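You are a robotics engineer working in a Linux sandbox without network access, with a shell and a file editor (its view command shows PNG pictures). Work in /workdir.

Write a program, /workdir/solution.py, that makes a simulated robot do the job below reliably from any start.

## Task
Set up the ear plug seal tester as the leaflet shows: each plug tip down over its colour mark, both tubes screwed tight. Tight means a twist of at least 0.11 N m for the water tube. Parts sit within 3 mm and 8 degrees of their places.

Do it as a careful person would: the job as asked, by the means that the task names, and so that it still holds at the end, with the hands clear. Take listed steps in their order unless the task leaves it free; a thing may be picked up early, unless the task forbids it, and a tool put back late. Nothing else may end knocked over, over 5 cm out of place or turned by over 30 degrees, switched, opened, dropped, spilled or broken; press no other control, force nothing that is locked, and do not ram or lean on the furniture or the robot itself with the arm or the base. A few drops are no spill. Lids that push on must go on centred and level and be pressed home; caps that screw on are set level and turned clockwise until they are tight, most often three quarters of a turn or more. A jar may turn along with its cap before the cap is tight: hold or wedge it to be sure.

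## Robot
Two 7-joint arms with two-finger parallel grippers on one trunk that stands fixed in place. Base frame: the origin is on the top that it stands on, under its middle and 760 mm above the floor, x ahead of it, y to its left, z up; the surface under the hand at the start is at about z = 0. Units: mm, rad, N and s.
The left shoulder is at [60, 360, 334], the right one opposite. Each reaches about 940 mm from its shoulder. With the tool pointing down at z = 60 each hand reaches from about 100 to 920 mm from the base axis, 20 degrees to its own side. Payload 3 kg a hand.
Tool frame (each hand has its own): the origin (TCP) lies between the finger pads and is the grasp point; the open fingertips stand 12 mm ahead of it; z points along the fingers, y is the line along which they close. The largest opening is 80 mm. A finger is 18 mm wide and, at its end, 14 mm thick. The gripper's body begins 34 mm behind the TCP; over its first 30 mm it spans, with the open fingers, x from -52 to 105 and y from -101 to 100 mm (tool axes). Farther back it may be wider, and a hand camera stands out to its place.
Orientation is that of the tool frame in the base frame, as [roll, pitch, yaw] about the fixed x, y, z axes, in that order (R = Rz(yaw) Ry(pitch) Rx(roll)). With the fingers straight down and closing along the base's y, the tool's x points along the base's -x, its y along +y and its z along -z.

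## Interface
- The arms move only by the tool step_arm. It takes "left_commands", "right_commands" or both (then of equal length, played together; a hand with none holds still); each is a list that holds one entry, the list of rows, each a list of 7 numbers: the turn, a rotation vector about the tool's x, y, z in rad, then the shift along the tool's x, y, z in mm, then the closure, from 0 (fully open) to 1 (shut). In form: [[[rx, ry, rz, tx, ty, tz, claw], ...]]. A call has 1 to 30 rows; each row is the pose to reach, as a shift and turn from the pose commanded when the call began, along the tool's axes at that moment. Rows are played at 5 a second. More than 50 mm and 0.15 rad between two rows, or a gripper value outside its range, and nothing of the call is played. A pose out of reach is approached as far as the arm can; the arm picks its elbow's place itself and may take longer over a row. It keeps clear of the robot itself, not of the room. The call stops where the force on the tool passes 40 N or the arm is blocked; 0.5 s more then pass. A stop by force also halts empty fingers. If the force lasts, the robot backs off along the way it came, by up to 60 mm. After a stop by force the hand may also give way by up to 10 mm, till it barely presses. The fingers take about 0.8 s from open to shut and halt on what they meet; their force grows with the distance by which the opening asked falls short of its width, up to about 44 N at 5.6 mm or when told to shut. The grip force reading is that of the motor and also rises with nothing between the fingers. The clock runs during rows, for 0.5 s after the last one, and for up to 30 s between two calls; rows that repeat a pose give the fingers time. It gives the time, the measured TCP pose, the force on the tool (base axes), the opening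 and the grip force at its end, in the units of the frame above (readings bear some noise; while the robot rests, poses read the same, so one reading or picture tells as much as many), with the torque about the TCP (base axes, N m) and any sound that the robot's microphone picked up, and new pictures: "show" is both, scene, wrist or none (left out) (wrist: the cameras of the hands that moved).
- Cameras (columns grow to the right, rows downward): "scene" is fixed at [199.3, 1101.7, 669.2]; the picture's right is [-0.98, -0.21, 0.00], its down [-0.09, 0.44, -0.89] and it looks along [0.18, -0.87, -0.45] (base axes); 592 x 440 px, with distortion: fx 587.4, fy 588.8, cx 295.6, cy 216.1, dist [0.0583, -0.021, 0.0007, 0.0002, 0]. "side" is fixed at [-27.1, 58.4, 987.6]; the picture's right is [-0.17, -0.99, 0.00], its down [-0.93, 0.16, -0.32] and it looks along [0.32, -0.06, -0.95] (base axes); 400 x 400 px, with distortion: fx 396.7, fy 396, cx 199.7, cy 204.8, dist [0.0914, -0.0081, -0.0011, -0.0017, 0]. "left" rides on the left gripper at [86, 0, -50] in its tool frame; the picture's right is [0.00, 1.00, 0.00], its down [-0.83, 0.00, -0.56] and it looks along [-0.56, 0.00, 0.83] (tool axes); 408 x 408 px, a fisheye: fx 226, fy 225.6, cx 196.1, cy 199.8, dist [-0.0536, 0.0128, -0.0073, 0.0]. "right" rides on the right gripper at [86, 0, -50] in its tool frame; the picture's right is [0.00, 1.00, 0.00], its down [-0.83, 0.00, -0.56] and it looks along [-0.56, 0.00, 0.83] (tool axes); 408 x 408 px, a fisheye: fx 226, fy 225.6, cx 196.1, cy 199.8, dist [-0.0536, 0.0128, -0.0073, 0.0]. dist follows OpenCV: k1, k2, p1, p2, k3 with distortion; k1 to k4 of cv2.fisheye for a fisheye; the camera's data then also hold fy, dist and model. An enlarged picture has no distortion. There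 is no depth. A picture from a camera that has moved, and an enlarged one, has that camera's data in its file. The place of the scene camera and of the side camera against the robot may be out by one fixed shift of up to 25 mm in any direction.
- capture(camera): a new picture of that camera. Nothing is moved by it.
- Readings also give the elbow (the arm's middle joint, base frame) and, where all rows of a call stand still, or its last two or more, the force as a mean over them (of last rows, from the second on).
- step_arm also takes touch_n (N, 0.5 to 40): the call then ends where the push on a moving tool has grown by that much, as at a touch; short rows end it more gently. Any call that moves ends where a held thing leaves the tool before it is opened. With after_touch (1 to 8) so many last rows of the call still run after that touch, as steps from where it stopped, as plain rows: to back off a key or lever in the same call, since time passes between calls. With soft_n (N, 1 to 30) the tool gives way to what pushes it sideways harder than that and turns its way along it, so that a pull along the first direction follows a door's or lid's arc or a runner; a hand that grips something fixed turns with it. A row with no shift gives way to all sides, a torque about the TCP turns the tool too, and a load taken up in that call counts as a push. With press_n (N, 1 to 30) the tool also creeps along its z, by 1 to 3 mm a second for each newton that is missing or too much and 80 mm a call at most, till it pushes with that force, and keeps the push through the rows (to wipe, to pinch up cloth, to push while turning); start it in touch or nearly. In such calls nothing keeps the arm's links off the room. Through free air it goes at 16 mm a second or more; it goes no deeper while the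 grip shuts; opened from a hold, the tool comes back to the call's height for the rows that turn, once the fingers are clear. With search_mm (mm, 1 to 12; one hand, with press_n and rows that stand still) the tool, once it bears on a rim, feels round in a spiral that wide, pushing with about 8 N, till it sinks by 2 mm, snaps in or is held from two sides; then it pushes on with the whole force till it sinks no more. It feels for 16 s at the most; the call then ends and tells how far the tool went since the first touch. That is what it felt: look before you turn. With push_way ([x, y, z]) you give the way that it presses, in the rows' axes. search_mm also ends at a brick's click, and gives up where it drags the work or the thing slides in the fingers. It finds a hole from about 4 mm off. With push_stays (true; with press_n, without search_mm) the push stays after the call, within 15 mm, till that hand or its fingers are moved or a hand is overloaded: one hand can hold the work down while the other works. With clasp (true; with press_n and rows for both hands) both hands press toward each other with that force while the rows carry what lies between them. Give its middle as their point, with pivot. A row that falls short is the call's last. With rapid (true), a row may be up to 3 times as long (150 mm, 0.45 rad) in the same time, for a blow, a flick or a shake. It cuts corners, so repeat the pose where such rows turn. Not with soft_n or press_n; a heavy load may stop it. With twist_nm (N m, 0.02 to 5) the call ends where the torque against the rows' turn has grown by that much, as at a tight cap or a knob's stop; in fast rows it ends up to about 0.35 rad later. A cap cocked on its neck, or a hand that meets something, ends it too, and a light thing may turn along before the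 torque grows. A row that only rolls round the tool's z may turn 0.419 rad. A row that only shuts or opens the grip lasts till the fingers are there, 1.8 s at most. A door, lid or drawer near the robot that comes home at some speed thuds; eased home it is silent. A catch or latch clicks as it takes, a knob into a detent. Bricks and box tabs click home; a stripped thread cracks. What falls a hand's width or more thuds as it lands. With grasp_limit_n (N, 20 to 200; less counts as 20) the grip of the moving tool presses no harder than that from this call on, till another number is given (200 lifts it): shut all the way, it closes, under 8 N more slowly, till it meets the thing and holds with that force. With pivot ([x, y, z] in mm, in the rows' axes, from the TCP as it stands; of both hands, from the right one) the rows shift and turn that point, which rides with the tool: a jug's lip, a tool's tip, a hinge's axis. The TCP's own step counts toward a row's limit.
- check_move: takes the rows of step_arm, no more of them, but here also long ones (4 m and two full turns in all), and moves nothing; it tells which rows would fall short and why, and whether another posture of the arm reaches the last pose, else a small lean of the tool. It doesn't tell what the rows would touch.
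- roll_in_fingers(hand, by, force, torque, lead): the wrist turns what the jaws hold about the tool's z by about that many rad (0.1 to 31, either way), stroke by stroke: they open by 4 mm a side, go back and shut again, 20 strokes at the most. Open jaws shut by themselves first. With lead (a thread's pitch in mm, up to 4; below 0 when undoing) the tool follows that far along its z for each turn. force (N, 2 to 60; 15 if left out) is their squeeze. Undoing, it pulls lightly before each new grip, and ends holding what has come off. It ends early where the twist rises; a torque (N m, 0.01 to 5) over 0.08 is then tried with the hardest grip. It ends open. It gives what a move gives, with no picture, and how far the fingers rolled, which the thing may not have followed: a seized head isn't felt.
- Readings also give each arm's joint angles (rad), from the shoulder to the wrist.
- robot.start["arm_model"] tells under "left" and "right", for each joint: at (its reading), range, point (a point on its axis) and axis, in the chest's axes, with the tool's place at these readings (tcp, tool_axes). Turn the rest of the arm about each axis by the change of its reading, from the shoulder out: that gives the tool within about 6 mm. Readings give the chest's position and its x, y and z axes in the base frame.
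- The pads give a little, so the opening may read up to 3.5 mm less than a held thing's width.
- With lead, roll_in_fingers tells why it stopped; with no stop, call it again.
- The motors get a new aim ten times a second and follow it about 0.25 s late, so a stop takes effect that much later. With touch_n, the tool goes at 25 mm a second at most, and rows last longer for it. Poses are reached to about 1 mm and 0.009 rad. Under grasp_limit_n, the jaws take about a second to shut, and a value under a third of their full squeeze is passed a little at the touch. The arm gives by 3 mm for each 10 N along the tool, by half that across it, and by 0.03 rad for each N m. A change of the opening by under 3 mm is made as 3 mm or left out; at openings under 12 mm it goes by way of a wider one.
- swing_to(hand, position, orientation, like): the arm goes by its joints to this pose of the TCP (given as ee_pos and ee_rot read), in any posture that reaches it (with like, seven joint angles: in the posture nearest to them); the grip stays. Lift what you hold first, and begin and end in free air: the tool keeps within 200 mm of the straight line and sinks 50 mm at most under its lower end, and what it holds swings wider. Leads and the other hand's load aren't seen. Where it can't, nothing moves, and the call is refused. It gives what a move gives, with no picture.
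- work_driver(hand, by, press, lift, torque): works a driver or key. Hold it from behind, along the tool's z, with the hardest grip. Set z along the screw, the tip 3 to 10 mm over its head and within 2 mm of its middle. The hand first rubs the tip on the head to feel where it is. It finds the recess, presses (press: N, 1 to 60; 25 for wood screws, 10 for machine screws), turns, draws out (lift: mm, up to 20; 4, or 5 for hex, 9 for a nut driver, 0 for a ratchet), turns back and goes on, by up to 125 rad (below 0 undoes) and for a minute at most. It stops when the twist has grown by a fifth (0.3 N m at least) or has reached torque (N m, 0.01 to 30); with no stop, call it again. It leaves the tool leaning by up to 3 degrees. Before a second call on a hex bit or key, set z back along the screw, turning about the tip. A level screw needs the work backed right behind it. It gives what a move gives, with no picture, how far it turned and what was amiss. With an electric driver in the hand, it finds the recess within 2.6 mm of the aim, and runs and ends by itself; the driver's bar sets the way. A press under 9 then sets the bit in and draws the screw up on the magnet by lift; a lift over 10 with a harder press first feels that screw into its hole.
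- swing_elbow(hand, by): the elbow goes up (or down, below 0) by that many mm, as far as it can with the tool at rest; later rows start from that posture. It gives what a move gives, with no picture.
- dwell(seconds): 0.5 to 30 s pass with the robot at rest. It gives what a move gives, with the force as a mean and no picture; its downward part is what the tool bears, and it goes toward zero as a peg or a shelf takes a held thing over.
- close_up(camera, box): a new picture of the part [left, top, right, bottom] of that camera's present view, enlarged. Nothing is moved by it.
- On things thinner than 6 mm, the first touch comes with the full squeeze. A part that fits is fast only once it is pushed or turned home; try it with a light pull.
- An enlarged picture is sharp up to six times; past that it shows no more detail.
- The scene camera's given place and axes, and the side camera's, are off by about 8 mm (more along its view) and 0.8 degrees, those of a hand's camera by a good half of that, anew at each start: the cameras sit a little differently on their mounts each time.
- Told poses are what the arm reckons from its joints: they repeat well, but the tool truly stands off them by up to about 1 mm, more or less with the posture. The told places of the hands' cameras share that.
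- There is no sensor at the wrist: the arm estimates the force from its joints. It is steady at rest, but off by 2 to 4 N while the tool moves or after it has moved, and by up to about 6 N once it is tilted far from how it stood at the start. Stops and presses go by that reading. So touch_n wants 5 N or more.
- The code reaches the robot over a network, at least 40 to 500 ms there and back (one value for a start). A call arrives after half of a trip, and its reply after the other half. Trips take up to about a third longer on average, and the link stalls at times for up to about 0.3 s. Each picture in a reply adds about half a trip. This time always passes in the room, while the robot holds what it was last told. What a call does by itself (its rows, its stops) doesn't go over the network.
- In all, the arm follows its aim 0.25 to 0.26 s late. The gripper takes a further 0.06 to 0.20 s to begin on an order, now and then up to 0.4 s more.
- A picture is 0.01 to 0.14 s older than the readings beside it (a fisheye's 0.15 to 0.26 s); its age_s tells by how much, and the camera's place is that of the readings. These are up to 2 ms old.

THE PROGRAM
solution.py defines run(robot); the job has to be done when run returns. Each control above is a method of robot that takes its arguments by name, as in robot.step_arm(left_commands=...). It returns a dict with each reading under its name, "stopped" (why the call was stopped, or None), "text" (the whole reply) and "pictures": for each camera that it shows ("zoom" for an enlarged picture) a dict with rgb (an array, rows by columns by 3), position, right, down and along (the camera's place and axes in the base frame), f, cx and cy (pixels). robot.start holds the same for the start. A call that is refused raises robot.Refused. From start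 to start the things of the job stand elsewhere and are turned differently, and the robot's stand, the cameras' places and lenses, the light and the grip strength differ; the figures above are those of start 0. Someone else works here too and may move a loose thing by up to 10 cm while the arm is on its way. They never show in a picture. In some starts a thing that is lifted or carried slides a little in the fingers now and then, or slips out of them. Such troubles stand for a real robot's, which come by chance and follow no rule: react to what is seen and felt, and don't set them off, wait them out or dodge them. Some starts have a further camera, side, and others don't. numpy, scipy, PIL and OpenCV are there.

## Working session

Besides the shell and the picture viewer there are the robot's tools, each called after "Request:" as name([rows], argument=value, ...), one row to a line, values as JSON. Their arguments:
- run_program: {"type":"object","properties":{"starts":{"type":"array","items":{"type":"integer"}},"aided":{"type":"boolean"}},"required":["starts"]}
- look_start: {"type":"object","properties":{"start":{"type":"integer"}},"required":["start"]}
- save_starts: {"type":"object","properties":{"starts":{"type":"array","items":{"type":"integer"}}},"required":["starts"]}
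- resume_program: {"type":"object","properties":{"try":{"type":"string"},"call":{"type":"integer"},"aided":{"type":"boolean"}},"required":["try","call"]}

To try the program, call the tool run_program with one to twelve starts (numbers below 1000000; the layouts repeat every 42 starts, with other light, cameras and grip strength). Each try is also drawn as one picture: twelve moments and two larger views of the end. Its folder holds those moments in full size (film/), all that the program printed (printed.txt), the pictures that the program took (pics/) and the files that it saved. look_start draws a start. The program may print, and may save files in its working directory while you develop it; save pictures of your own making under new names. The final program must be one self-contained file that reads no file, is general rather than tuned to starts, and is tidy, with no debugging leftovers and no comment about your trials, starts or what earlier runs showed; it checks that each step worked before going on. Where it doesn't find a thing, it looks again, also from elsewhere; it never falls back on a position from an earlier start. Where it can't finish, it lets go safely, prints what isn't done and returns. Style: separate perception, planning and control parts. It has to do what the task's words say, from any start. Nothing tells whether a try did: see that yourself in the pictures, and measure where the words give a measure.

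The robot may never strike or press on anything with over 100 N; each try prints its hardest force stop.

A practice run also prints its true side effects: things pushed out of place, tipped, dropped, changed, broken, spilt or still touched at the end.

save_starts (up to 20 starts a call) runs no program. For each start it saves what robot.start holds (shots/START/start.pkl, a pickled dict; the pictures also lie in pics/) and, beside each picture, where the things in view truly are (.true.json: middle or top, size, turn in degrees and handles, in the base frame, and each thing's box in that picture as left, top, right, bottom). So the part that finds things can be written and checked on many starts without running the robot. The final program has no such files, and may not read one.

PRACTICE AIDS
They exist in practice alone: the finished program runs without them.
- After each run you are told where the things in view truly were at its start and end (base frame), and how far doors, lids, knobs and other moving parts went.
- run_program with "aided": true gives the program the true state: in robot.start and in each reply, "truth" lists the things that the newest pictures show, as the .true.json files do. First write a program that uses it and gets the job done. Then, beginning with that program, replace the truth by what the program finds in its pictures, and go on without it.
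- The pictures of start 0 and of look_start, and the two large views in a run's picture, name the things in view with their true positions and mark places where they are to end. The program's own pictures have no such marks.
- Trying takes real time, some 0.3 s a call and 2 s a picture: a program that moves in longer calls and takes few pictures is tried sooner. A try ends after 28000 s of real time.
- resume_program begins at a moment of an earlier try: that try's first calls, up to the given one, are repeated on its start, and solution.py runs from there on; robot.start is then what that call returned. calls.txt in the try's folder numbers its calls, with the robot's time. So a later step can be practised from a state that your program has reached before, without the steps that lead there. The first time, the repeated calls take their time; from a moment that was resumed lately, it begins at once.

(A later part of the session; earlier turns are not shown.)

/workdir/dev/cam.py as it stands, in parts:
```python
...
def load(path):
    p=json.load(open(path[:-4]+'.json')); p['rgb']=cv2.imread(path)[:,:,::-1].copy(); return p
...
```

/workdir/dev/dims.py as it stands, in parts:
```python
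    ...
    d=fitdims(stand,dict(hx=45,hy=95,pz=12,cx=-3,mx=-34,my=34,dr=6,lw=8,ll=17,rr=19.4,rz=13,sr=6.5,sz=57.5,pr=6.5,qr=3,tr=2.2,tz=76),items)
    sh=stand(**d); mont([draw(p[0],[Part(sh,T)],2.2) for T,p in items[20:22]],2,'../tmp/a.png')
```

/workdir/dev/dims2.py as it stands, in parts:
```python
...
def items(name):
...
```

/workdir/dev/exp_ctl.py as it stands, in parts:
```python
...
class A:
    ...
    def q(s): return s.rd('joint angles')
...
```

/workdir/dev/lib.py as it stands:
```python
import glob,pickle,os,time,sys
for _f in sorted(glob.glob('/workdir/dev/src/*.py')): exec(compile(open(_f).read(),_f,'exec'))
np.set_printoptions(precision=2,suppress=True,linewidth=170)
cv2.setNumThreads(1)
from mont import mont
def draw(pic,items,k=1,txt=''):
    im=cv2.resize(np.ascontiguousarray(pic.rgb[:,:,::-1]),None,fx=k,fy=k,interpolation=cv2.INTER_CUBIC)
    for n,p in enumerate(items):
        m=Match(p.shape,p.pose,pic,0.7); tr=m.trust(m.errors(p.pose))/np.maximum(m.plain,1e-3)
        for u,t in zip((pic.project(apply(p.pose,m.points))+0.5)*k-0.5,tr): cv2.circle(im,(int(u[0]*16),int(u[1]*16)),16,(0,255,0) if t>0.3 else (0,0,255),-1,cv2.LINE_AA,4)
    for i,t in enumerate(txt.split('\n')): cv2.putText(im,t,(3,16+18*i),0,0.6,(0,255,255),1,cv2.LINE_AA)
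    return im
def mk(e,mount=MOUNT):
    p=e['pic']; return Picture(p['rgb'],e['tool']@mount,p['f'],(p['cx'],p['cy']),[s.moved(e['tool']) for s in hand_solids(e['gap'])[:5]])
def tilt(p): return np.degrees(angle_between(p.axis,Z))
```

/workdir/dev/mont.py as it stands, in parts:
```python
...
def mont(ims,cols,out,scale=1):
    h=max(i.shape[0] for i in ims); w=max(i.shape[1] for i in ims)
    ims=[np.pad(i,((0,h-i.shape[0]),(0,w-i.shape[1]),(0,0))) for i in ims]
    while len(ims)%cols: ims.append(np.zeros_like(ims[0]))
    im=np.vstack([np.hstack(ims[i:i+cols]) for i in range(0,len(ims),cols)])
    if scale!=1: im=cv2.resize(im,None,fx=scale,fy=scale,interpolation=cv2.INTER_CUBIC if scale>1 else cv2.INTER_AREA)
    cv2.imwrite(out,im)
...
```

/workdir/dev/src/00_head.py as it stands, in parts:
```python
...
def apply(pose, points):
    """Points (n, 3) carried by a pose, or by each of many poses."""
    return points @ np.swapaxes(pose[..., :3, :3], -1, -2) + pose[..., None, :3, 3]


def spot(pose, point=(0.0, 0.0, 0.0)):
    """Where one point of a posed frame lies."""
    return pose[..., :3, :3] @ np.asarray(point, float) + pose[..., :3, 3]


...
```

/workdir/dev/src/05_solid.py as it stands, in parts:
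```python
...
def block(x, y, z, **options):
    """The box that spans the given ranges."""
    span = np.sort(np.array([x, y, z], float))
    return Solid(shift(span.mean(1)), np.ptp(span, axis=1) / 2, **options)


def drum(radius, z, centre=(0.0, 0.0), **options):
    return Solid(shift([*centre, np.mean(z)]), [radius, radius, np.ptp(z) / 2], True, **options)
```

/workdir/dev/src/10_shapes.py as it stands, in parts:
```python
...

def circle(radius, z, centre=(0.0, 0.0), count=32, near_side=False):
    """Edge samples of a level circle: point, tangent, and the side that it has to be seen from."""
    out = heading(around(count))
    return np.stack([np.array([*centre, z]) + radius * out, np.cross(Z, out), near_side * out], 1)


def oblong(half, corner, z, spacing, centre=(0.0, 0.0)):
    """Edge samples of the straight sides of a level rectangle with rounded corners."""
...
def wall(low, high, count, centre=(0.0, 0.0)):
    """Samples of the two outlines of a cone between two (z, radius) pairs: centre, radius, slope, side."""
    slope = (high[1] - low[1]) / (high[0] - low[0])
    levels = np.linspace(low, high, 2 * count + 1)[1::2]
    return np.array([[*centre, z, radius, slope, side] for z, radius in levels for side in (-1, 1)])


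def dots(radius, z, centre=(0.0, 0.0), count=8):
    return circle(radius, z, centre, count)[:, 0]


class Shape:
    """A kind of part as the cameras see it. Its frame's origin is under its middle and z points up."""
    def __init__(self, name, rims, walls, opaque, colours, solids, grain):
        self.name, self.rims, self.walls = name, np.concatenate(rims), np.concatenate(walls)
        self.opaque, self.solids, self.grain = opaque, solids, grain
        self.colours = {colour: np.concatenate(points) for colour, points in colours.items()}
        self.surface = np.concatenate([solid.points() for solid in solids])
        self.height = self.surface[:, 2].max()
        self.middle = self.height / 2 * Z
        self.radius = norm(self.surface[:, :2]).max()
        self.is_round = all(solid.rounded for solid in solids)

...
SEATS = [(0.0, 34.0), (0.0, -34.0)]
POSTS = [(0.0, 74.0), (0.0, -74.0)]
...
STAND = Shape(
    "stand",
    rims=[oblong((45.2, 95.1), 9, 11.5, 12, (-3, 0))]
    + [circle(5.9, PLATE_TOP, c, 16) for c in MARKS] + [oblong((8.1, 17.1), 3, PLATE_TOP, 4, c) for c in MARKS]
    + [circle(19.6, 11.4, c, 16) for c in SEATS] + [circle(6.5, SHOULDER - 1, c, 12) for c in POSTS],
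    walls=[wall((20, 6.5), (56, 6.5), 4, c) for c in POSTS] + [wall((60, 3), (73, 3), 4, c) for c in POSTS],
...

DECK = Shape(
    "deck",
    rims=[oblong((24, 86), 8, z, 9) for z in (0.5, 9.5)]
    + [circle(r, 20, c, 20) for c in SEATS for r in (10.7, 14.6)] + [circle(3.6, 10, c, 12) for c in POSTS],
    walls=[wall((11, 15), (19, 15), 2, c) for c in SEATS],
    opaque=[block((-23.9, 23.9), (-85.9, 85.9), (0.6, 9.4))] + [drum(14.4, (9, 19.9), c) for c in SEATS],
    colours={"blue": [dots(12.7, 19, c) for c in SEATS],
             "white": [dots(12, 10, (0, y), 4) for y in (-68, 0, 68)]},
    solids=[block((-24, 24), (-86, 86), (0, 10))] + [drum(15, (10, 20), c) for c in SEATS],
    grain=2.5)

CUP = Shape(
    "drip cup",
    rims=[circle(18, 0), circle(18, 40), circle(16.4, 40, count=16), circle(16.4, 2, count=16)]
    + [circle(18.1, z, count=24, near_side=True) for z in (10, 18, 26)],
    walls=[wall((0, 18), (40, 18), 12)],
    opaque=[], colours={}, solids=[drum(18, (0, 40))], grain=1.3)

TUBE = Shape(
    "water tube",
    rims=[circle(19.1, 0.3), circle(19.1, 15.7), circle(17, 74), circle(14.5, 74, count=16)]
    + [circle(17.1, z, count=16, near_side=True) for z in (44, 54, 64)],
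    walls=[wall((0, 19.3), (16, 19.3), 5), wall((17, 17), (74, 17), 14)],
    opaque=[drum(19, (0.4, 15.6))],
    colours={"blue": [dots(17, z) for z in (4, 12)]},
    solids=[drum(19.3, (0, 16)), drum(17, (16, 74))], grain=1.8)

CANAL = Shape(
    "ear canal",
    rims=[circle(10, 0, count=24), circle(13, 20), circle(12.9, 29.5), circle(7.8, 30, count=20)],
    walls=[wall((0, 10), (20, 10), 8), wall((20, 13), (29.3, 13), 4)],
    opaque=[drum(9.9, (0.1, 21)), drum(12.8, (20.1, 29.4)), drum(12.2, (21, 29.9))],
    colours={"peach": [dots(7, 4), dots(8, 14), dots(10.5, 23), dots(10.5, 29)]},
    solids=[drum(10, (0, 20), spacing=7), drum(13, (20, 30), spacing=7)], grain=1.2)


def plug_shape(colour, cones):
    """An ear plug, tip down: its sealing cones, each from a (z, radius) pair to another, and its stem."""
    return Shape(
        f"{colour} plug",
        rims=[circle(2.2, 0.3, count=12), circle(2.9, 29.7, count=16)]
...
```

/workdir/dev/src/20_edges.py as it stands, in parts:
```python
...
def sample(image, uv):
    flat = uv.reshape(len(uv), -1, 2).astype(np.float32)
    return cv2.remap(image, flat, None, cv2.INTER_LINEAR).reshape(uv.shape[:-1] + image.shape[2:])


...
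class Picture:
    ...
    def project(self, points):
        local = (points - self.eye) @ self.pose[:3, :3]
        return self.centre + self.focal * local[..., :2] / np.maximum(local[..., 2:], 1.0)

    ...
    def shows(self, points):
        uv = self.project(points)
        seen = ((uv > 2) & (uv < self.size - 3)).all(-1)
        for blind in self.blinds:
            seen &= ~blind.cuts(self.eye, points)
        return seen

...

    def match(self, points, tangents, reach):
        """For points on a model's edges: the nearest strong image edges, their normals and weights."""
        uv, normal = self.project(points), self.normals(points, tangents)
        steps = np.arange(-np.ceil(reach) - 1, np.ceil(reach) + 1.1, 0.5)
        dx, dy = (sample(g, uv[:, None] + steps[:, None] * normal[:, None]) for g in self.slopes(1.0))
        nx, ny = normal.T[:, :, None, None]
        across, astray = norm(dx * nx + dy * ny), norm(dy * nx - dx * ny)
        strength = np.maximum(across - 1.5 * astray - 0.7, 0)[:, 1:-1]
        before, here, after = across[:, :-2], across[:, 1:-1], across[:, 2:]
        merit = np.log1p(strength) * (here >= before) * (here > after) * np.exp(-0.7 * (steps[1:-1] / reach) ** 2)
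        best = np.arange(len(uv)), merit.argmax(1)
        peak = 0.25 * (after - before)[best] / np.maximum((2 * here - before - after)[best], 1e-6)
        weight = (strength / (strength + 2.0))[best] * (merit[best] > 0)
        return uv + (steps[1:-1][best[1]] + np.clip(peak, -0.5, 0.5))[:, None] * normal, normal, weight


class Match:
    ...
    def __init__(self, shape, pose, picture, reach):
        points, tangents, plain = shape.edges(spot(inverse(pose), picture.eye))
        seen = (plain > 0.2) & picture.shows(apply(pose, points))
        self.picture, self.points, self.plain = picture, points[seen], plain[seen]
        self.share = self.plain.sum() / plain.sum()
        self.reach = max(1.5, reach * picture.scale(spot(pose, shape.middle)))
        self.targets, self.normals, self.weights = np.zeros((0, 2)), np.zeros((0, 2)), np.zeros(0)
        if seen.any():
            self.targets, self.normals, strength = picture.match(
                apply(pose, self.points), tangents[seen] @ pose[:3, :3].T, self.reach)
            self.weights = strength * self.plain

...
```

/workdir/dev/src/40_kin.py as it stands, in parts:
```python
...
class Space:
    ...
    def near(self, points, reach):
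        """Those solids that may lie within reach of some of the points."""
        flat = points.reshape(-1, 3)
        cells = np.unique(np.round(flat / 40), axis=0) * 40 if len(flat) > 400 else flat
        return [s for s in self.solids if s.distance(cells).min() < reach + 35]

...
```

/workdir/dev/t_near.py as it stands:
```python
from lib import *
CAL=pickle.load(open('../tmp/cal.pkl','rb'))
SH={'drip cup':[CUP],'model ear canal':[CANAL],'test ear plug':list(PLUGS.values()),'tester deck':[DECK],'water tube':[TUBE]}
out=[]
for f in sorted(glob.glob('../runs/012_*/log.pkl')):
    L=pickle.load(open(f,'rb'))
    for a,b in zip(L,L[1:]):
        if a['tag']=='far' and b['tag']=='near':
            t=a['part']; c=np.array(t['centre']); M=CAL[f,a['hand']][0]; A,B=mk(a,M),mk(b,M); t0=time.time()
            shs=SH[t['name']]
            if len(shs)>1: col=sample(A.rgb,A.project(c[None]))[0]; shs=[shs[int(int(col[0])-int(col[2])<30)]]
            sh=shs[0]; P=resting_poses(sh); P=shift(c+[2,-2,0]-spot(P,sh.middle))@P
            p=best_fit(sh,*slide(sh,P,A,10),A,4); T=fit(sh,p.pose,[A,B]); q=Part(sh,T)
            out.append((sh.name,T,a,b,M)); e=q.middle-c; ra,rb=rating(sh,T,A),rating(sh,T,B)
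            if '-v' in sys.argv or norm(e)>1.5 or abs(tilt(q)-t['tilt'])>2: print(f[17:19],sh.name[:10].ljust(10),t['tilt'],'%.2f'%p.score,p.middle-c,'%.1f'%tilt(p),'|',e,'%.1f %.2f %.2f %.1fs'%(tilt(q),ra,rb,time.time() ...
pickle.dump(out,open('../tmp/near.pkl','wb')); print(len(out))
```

View /workdir/tmp/a.png

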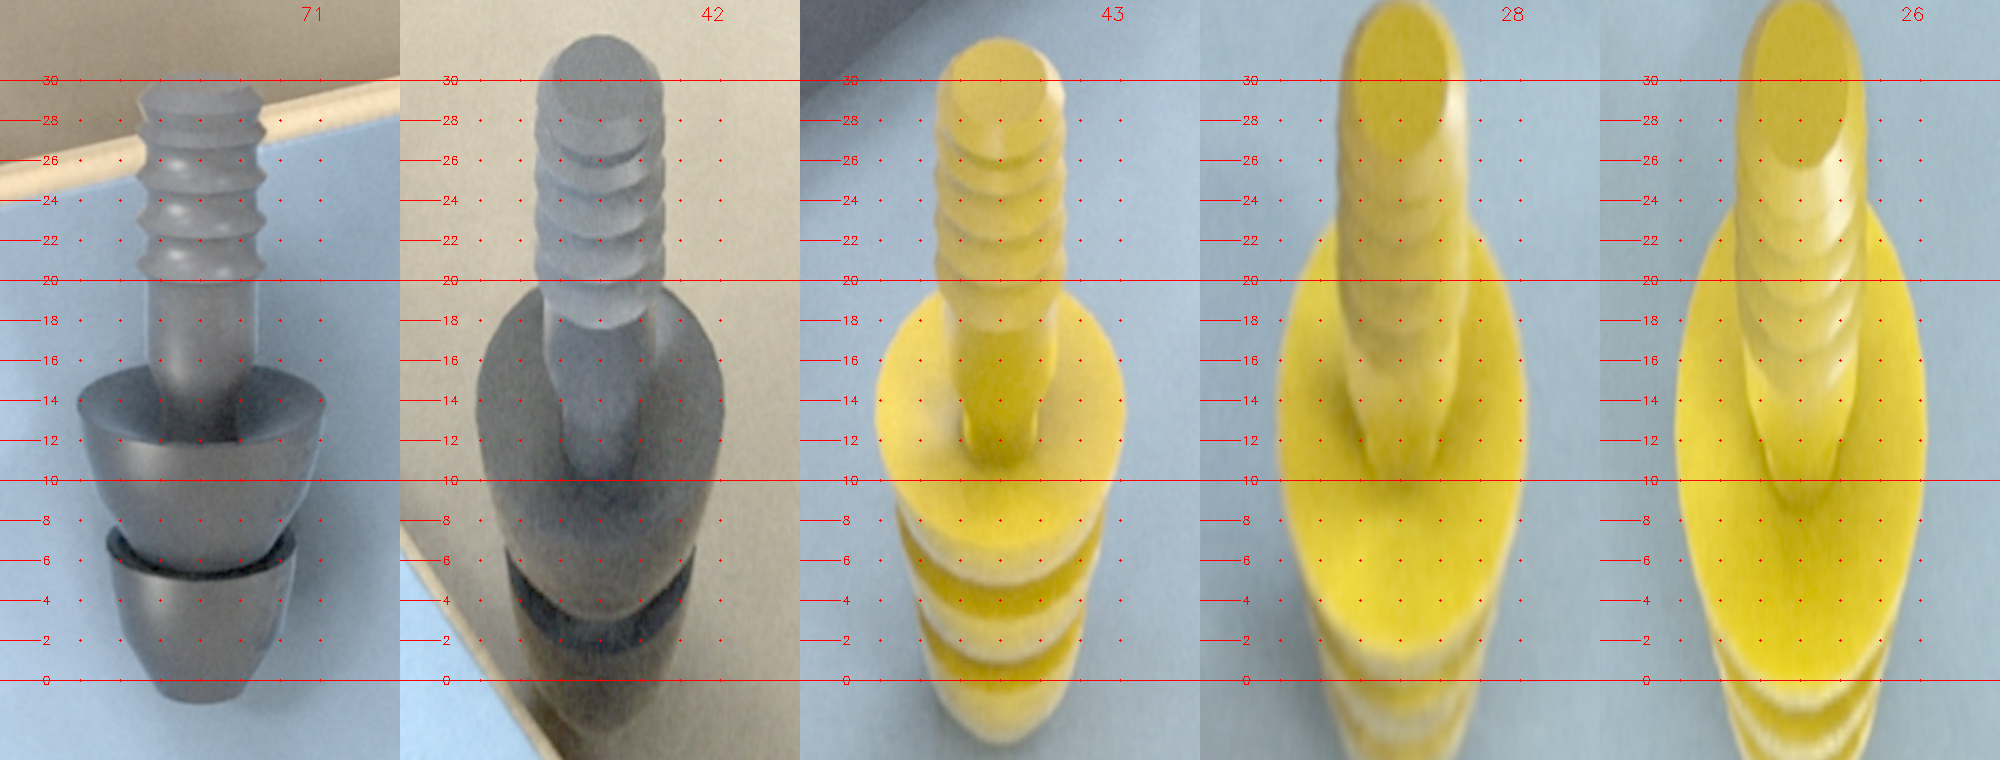

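```bash
cd /workdir/dev; python3 - <<'E'
s=open('src/10_shapes.py').read()
a=s.index('DECK = Shape(')
s=s[:a]+'''DECK = Shape(
    "deck",
    rims=[oblong((24.05, 86.05), 8, z, 9) for z in (0.8, 9.7)] + [circle(3.2, 10, c, 12) for c in POSTS]
    + [circle(r, z, c, 20) for c in SEATS for r, z in ((10.15, 20), (14.05, 20), (14.1, 11.2))],
    walls=[wall((11, 14.15), (19, 14.15), 2, c) for c in SEATS],
    opaque=[block((-23.95, 23.95), (-85.95, 85.95), (0.9, 9.6))] + [drum(13.9, (9, 19.9), c) for c in SEATS],
    colours={"blue": [dots(12.2, 19, c) for c in SEATS],
             "white": [dots(12, 10, (0, y), 4) for y in (-68, 0, 68)]},
    solids=[block((-24, 24), (-86, 86), (0, 10))] + [drum(14.3, (10, 20), c) for c in SEATS],
    grain=2.5)

CUP = Shape(
    "drip cup",
    rims=[circle(18, 0.1), circle(18, 40), circle(16.6, 40, count=16), circle(16.6, 3, count=16)]
    + [circle(18.1, z, count=24, near_side=True) for z in (10.6, 18.6, 26.6)],
    walls=[wall((0, 18), (40, 18), 12)],
    opaque=[], colours={}, solids=[drum(18, (0, 40))], grain=1.3)

TUBE = Shape(
    "water tube",
    rims=[circle(19.35, 0.1), circle(19.3, 15.9), circle(16.95, 74), circle(14.5, 74, count=16)]
    + [circle(17.15, z, count=20, near_side=True) for z in (43.8, 53.8, 63.8)],
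    walls=[wall((0, 19.4), (16, 19.4), 5), wall((17, 16.9), (74, 16.9), 14)],
    opaque=[drum(19.2, (0.2, 15.8))],
    colours={"blue": [dots(17.5, z) for z in (4, 12)]},
    solids=[drum(19.4, (0, 16)), drum(17, (16, 74))], grain=1.8)

CANAL = Shape(
    "ear canal",
    rims=[circle(9.95, 0.75, count=24), circle(13, 20.1), circle(12.95, 29.4), circle(7.8, 30, count=20)],
    walls=[wall((1, 10), (20, 10), 8), wall((20, 13), (29.3, 13), 4)],
    opaque=[drum(9.9, (0.8, 21)), drum(12.9, (20.15, 29.35)), drum(12.2, (21, 29.9))],
    colours={"peach": [dots(7, 4), dots(8, 14), dots(10.5, 23), dots(10.5, 29)]},
    solids=[drum(10, (0, 20), spacing=7), drum(13, (20, 30), spacing=7)], grain=1.2)


def plug_shape(colour, flanges):
    """An ear plug, tip down: its flanges, each from one (z, radius) pair to another, and its stem."""
    cores = [drum(radius - 0.15, (z, high[0] - 0.1))
             for low, high in flanges for z, radius in np.linspace(low, high, 5)[1::2]]
    return Shape(
        f"{colour} plug",
        rims=[circle(2.3, 0.1, count=12), circle(3.15, 29.3, count=16), circle(2.4, 30, count=12)]
        + [circle(radius, z, count=int(4 * radius)) for _, (z, radius) in flanges],
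        walls=[wall(low, high, 3) for low, high in flanges]
        + [wall((16, 2.7), (20, 2.7), 3), wall((20.5, 3.1), (29.3, 3.1), 5)],
        opaque=[drum(2.2, (0.2, 29.9)), drum(2.9, (20.5, 29.2))] + cores,
        colours={colour: [dots(r, z, count=4) for r, z in ((1.5, 2), (3, 8), (4.5, 12.5), (1, 19), (1.5, 28))]},
        solids=[drum(r, z, spacing=5) for r, z in ((3.2, (0, 5)), (4.6, (5, 11)), (6.2, (11, 14)), (3.2, (14, 30)))],
        grain=0.7)


PLUGS = {"yellow": plug_shape("yellow", [((0.5, 2.7), (4.5, 4.2)), ((5.2, 3.6), (9.1, 5.25)), ((9.8, 4.5), (13.7, 6.2))]),
         "black": plug_shape("black", [((0.5, 2.8), (7, 4.75)), ((7.5, 4.0), (13.8, 6.2))])}
'''
s=s.replace('''        self.is_round =''','''        self.is_line = np.r_[self.rims[:, 2].any(1), np.zeros(len(self.walls), bool)]
        self.is_round =''').replace("near_side","printed").replace('''"""Edge samples of a level circle: point, tangent, and the side that it has to be seen from."""''','''"""Edge samples of a level circle: point, tangent and, for a printed line, the way it faces."""''')
open('src/10_shapes.py','w').write(s)
s=open('src/20_edges.py').read()
s=s.replace("def match(self, points, tangents, reach):","def match(self, points, tangents, is_line, reach):")
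s=s.replace('''        nx, ny = normal.T''','''        for slope in (dx, dy):
            slope[is_line] = 3 * np.gradient(slope[is_line], axis=1)
        nx, ny = normal.T''').replace("@ pose[:3, :3].T, self.reach)","@ pose[:3, :3].T, shape.is_line[seen], self.reach)")
open('src/20_edges.py','w').write(s)
E
python3 t_near.py
cat > t_col.py <<'E'
from dims import *
N=pickle.load(open('../tmp/near.pkl','rb'))
SH={s.name:s for s in [CUP,CANAL,TUBE,DECK,*PLUGS.values()]}
D={}
def add(k,pic,P):
    P=P[pic.shows(P)]
    if len(P): 
        c=sample(cv2.GaussianBlur(pic.rgb.astype(np.float32),(0,0),1),pic.project(P)); D.setdefault(k,[]).append(np.c_[c,np.full(len(c),np.median(pic.rgb[...,1]))])
for n,T,a,b,M in N:
    for e in (a,b):
        for k,P in SH[n].colours.items(): add(n+' '+k,mk(e,M),apply(T,P))
for (f,h),(M,T) in CAL.items():
    for e in pickle.load(open(f,'rb')):
        if e['hand']==h and e['tag'] in('tile','stand'):
            p=mk(e,M); add('board',p,apply(T,np.array([[x,y,0] for x in(-60,0,120) for y in(-110,110,-200,200)]))); add('table',p,np.array([[x,y,0.] for x in(90,110,130) for y in(-180,-110,110,180)]))
            add('label',p,apply(T,STAND.colours['white'])); add('ymark',p,apply(T,np.array([[-34,34,13.]]))); add('bmark',p,apply(T,np.array([[-34,-34,13.]]))); add('plate',p,apply(T,np.array([[30,0,13.]])))
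            for t in e['truth']:
                if t['name'] in('test ear plug','model ear canal') and t['tilt']==0:
                    P=np.array([t['centre']])+([10,0,14] if 'canal' in t['name'] else [0,0,0.])
                    if p.shows(P).all():
                        c=sample(p.rgb,p.project(P))[0].astype(int); add('tile '+t['name']+str(c[0]-c[2]>30),p,P)
for k,v in D.items():
    v=np.concatenate(v); r,g,b,m=np.log(v+6).T; q=lambda x:np.percentile(x,[3,20,50,80,97])
    print(k.ljust(24),'r-g',q(r-g),'g-b',q(g-b),'g',q(v[:,1]).astype(int),'g-m',q(g-m))
E
python3 t_col.py
```

```text
42 drip cup   21 0.70 [-0.1  -1.02 -1.35] 20.8 | [-0.1  -1.02 -1.35] 20.8 0.70 0.01 0.2s
42 deck       15 0.63 [ 1.07 -0.37 -1.16] 13.3 | [ 1.03 -0.39 -1.16] 13.3 0.62 0.58 0.2s
50 water tube 0 0.50 [5.47 2.68 3.94] 13.3 | [5.77 2.54 2.43] 13.3 0.46 0.25 0.1s
50 ear canal  84 0.76 [-0.55  0.74  1.31] 80.9 | [0.36 1.1  0.18] 80.5 0.69 0.75 0.2s
51 yellow plu 0 0.67 [-0.6  -0.51  2.54] 0.3 | [-0.35 -0.34  1.57] 0.3 0.65 0.68 0.2s
71 water tube 0 0.65 [ 7.45  0.11 -0.8 ] 11.4 | [ 7.48  0.08 -1.48] 11.6 0.63 0.35 0.1s
75 drip cup   90 0.59 [-0.74  0.29  0.6 ] 92.8 | [-0.77  0.2   0.19] 92.8 0.57 0.55 0.1s
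78 drip cup   90 0.47 [-0.74  0.35 -0.34] 92.3 | [-0.72  0.32  0.11] 92.3 0.46 0.47 0.1s
79 black plug 0 0.67 [-0.29  0.67  0.77] 0.2 | [-0.37  0.68  1.52] 0.5 0.66 0.65 0.1s
84
deck blue                r-g [-0.71 -0.61 -0.52 -0.38 -0.25] g-b [-0.57 -0.53 -0.49 -0.41 -0.23] g [ 57  68  80  91 113] g-m [-0.7  -0.48 -0.34 -0.22 -0.03]
deck white               r-g [-0.08 -0.04 -0.01  0.02  0.06] g-b [-0.05 -0.01  0.02  0.05  0.17] g [104 152 179 206 235] g-m [-0.13  0.24  0.43  0.57  0.68]
water tube blue          r-g [-0.63 -0.54 -0.37 -0.17 -0.05] g-b [-0.53 -0.49 -0.41 -0.16 -0.05] g [ 47  70  86 102 131] g-m [-0.78 -0.32 -0.14  0.02  0.25]
yellow plug yellow       r-g [0.13 0.17 0.2  0.22 0.25] g-b [0.72 1.2  1.51 2.   2.33] g [ 80  90 106 130 155] g-m [-0.32 -0.14 -0.01  0.13  0.24]
ear canal peach          r-g [0.11 0.15 0.17 0.2  0.3 ] g-b [0.07 0.13 0.16 0.19 0.28] g [ 42 105 142 169 203] g-m [-0.85  0.04  0.25  0.42  0.64]
black plug black         r-g [-0.1  -0.05 -0.02  0.01  0.04] g-b [-0.09 -0.04 -0.01  0.02  0.07] g [12 21 47 66 80] g-m [-1.74 -1.43 -0.67 -0.45 -0.16]
board                    r-g [-0.29 -0.24 -0.2  -0.16 -0.03] g-b [-0.19 -0.17 -0.14 -0.1  -0.  ] g [ 69 107 125 145 172] g-m [-0.37 -0.04  0.11  0.22  0.34]
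table                    r-g [0.01 0.07 0.11 0.15 0.17] g-b [0.03 0.17 0.21 0.25 0.31] g [ 68  90 103 121 187] g-m [-0.23 -0.09  0.    0.1   0.57]
tile model ear canalTrue r-g [0.12 0.15 0.17 0.21 0.22] g-b [0.11 0.13 0.16 0.18 0.21] g [144 161 176 195 213] g-m [0.22 0.3  0.42 0.48 0.56]
label                    r-g [-0.07 -0.02  0.01  0.04  0.05] g-b [-0.02  0.    0.04  0.06  0.14] g [159 183 201 223 248] g-m [0.47 0.52 0.59 0.66 0.73]
ymark                    r-g [0.09 0.13 0.16 0.19 0.21] g-b [1.22 1.3  1.43 1.54 1.69] g [128 153 164 183 209] g-m [0.31 0.35 0.39 0.46 0.53]
bmark                    r-g [-0.08 -0.04 -0.    0.04  0.06] g-b [-0.05 -0.02  0.01  0.05  0.11] g [35 41 46 52 62] g-m [-0.95 -0.84 -0.77 -0.7  -0.62]
plate                    r-g [-0.1  -0.06 -0.02  0.    0.03] g-b [-0.09 -0.07 -0.03  0.    0.08] g [52 59 67 77 91] g-m [-0.6  -0.52 -0.45 -0.37 -0.28]
tile test ear plugTrue   r-g [0.12 0.16 0.2  0.22 0.25] g-b [0.86 0.98 1.07 1.29 2.02] g [ 62  68  88 100 120] g-m [-0.51 -0.4  -0.29 -0.09  0.08]
tile test ear plugFalse  r-g [-0.07 -0.04 -0.01  0.01  0.03] g-b [-0.05 -0.03 -0.01  0.01  0.04] g [27 43 54 66 75] g-m [-1.24 -0.85 -0.72 -0.57 -0.47]
```

```bash
cd /workdir/dev; cat > /tmp/t.py <<'E'
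import sys; sys.path.insert(0,'/workdir/dev')
from dims import *
def top(f,h,x0,y0,w,z,k=4):
    M,T=CAL[f'../runs/{f}/log.pkl',h]; L=pickle.load(open(f'../runs/{f}/log.pkl','rb'))
    pics=[mk(e,M) for e in L if e['hand']==h and e['tag']=='tile']; c=spot(T,[x0,y0,z]); p=min(pics,key=lambda p:np.abs(p.project(c)-204).max())
    y,x=np.meshgrid(np.arange(-w,w,1/k)+y0,np.arange(-w/2,w/2,1/k)+x0)
    im=np.ascontiguousarray(sample(p.rgb,p.project(apply(T,np.stack([x,y,0*x+z],-1))))[:,:,::-1]); im=cv2.normalize(im,None,0,255,cv2.NORM_MINMAX)
    for a in range(int(x0-w/2),int(x0+w/2),10):
        cv2.putText(im,str(a),(0,int((a-x0+w/2)*k)+4),0,.35,(0,0,255))
        for b in range(y0-w,y0+w,10): cv2.circle(im,(int((b-y0+w)*k),int((a-x0+w/2)*k)),1,(0,0,255),-1)
    for b in range(y0-w,y0+w,20): cv2.putText(im,str(b),(int((b-y0+w)*k)-12,10),0,.35,(0,0,255))
    return im
ims=[top(f,'left',80,230,80,8) for f in('012_start79','012_start53','012_start44')]+[top(f,'right',-40,-210,80,19) for f in('012_start42','012_start53','012_start44')]+[top(f,'right',110,-100,160,-4,2) for f in('012_start50','012_start53','012_start44')]
mont(ims,3,'../tmp/a.png')
E
python3 /tmp/t.py
```

```text
(no output)
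```

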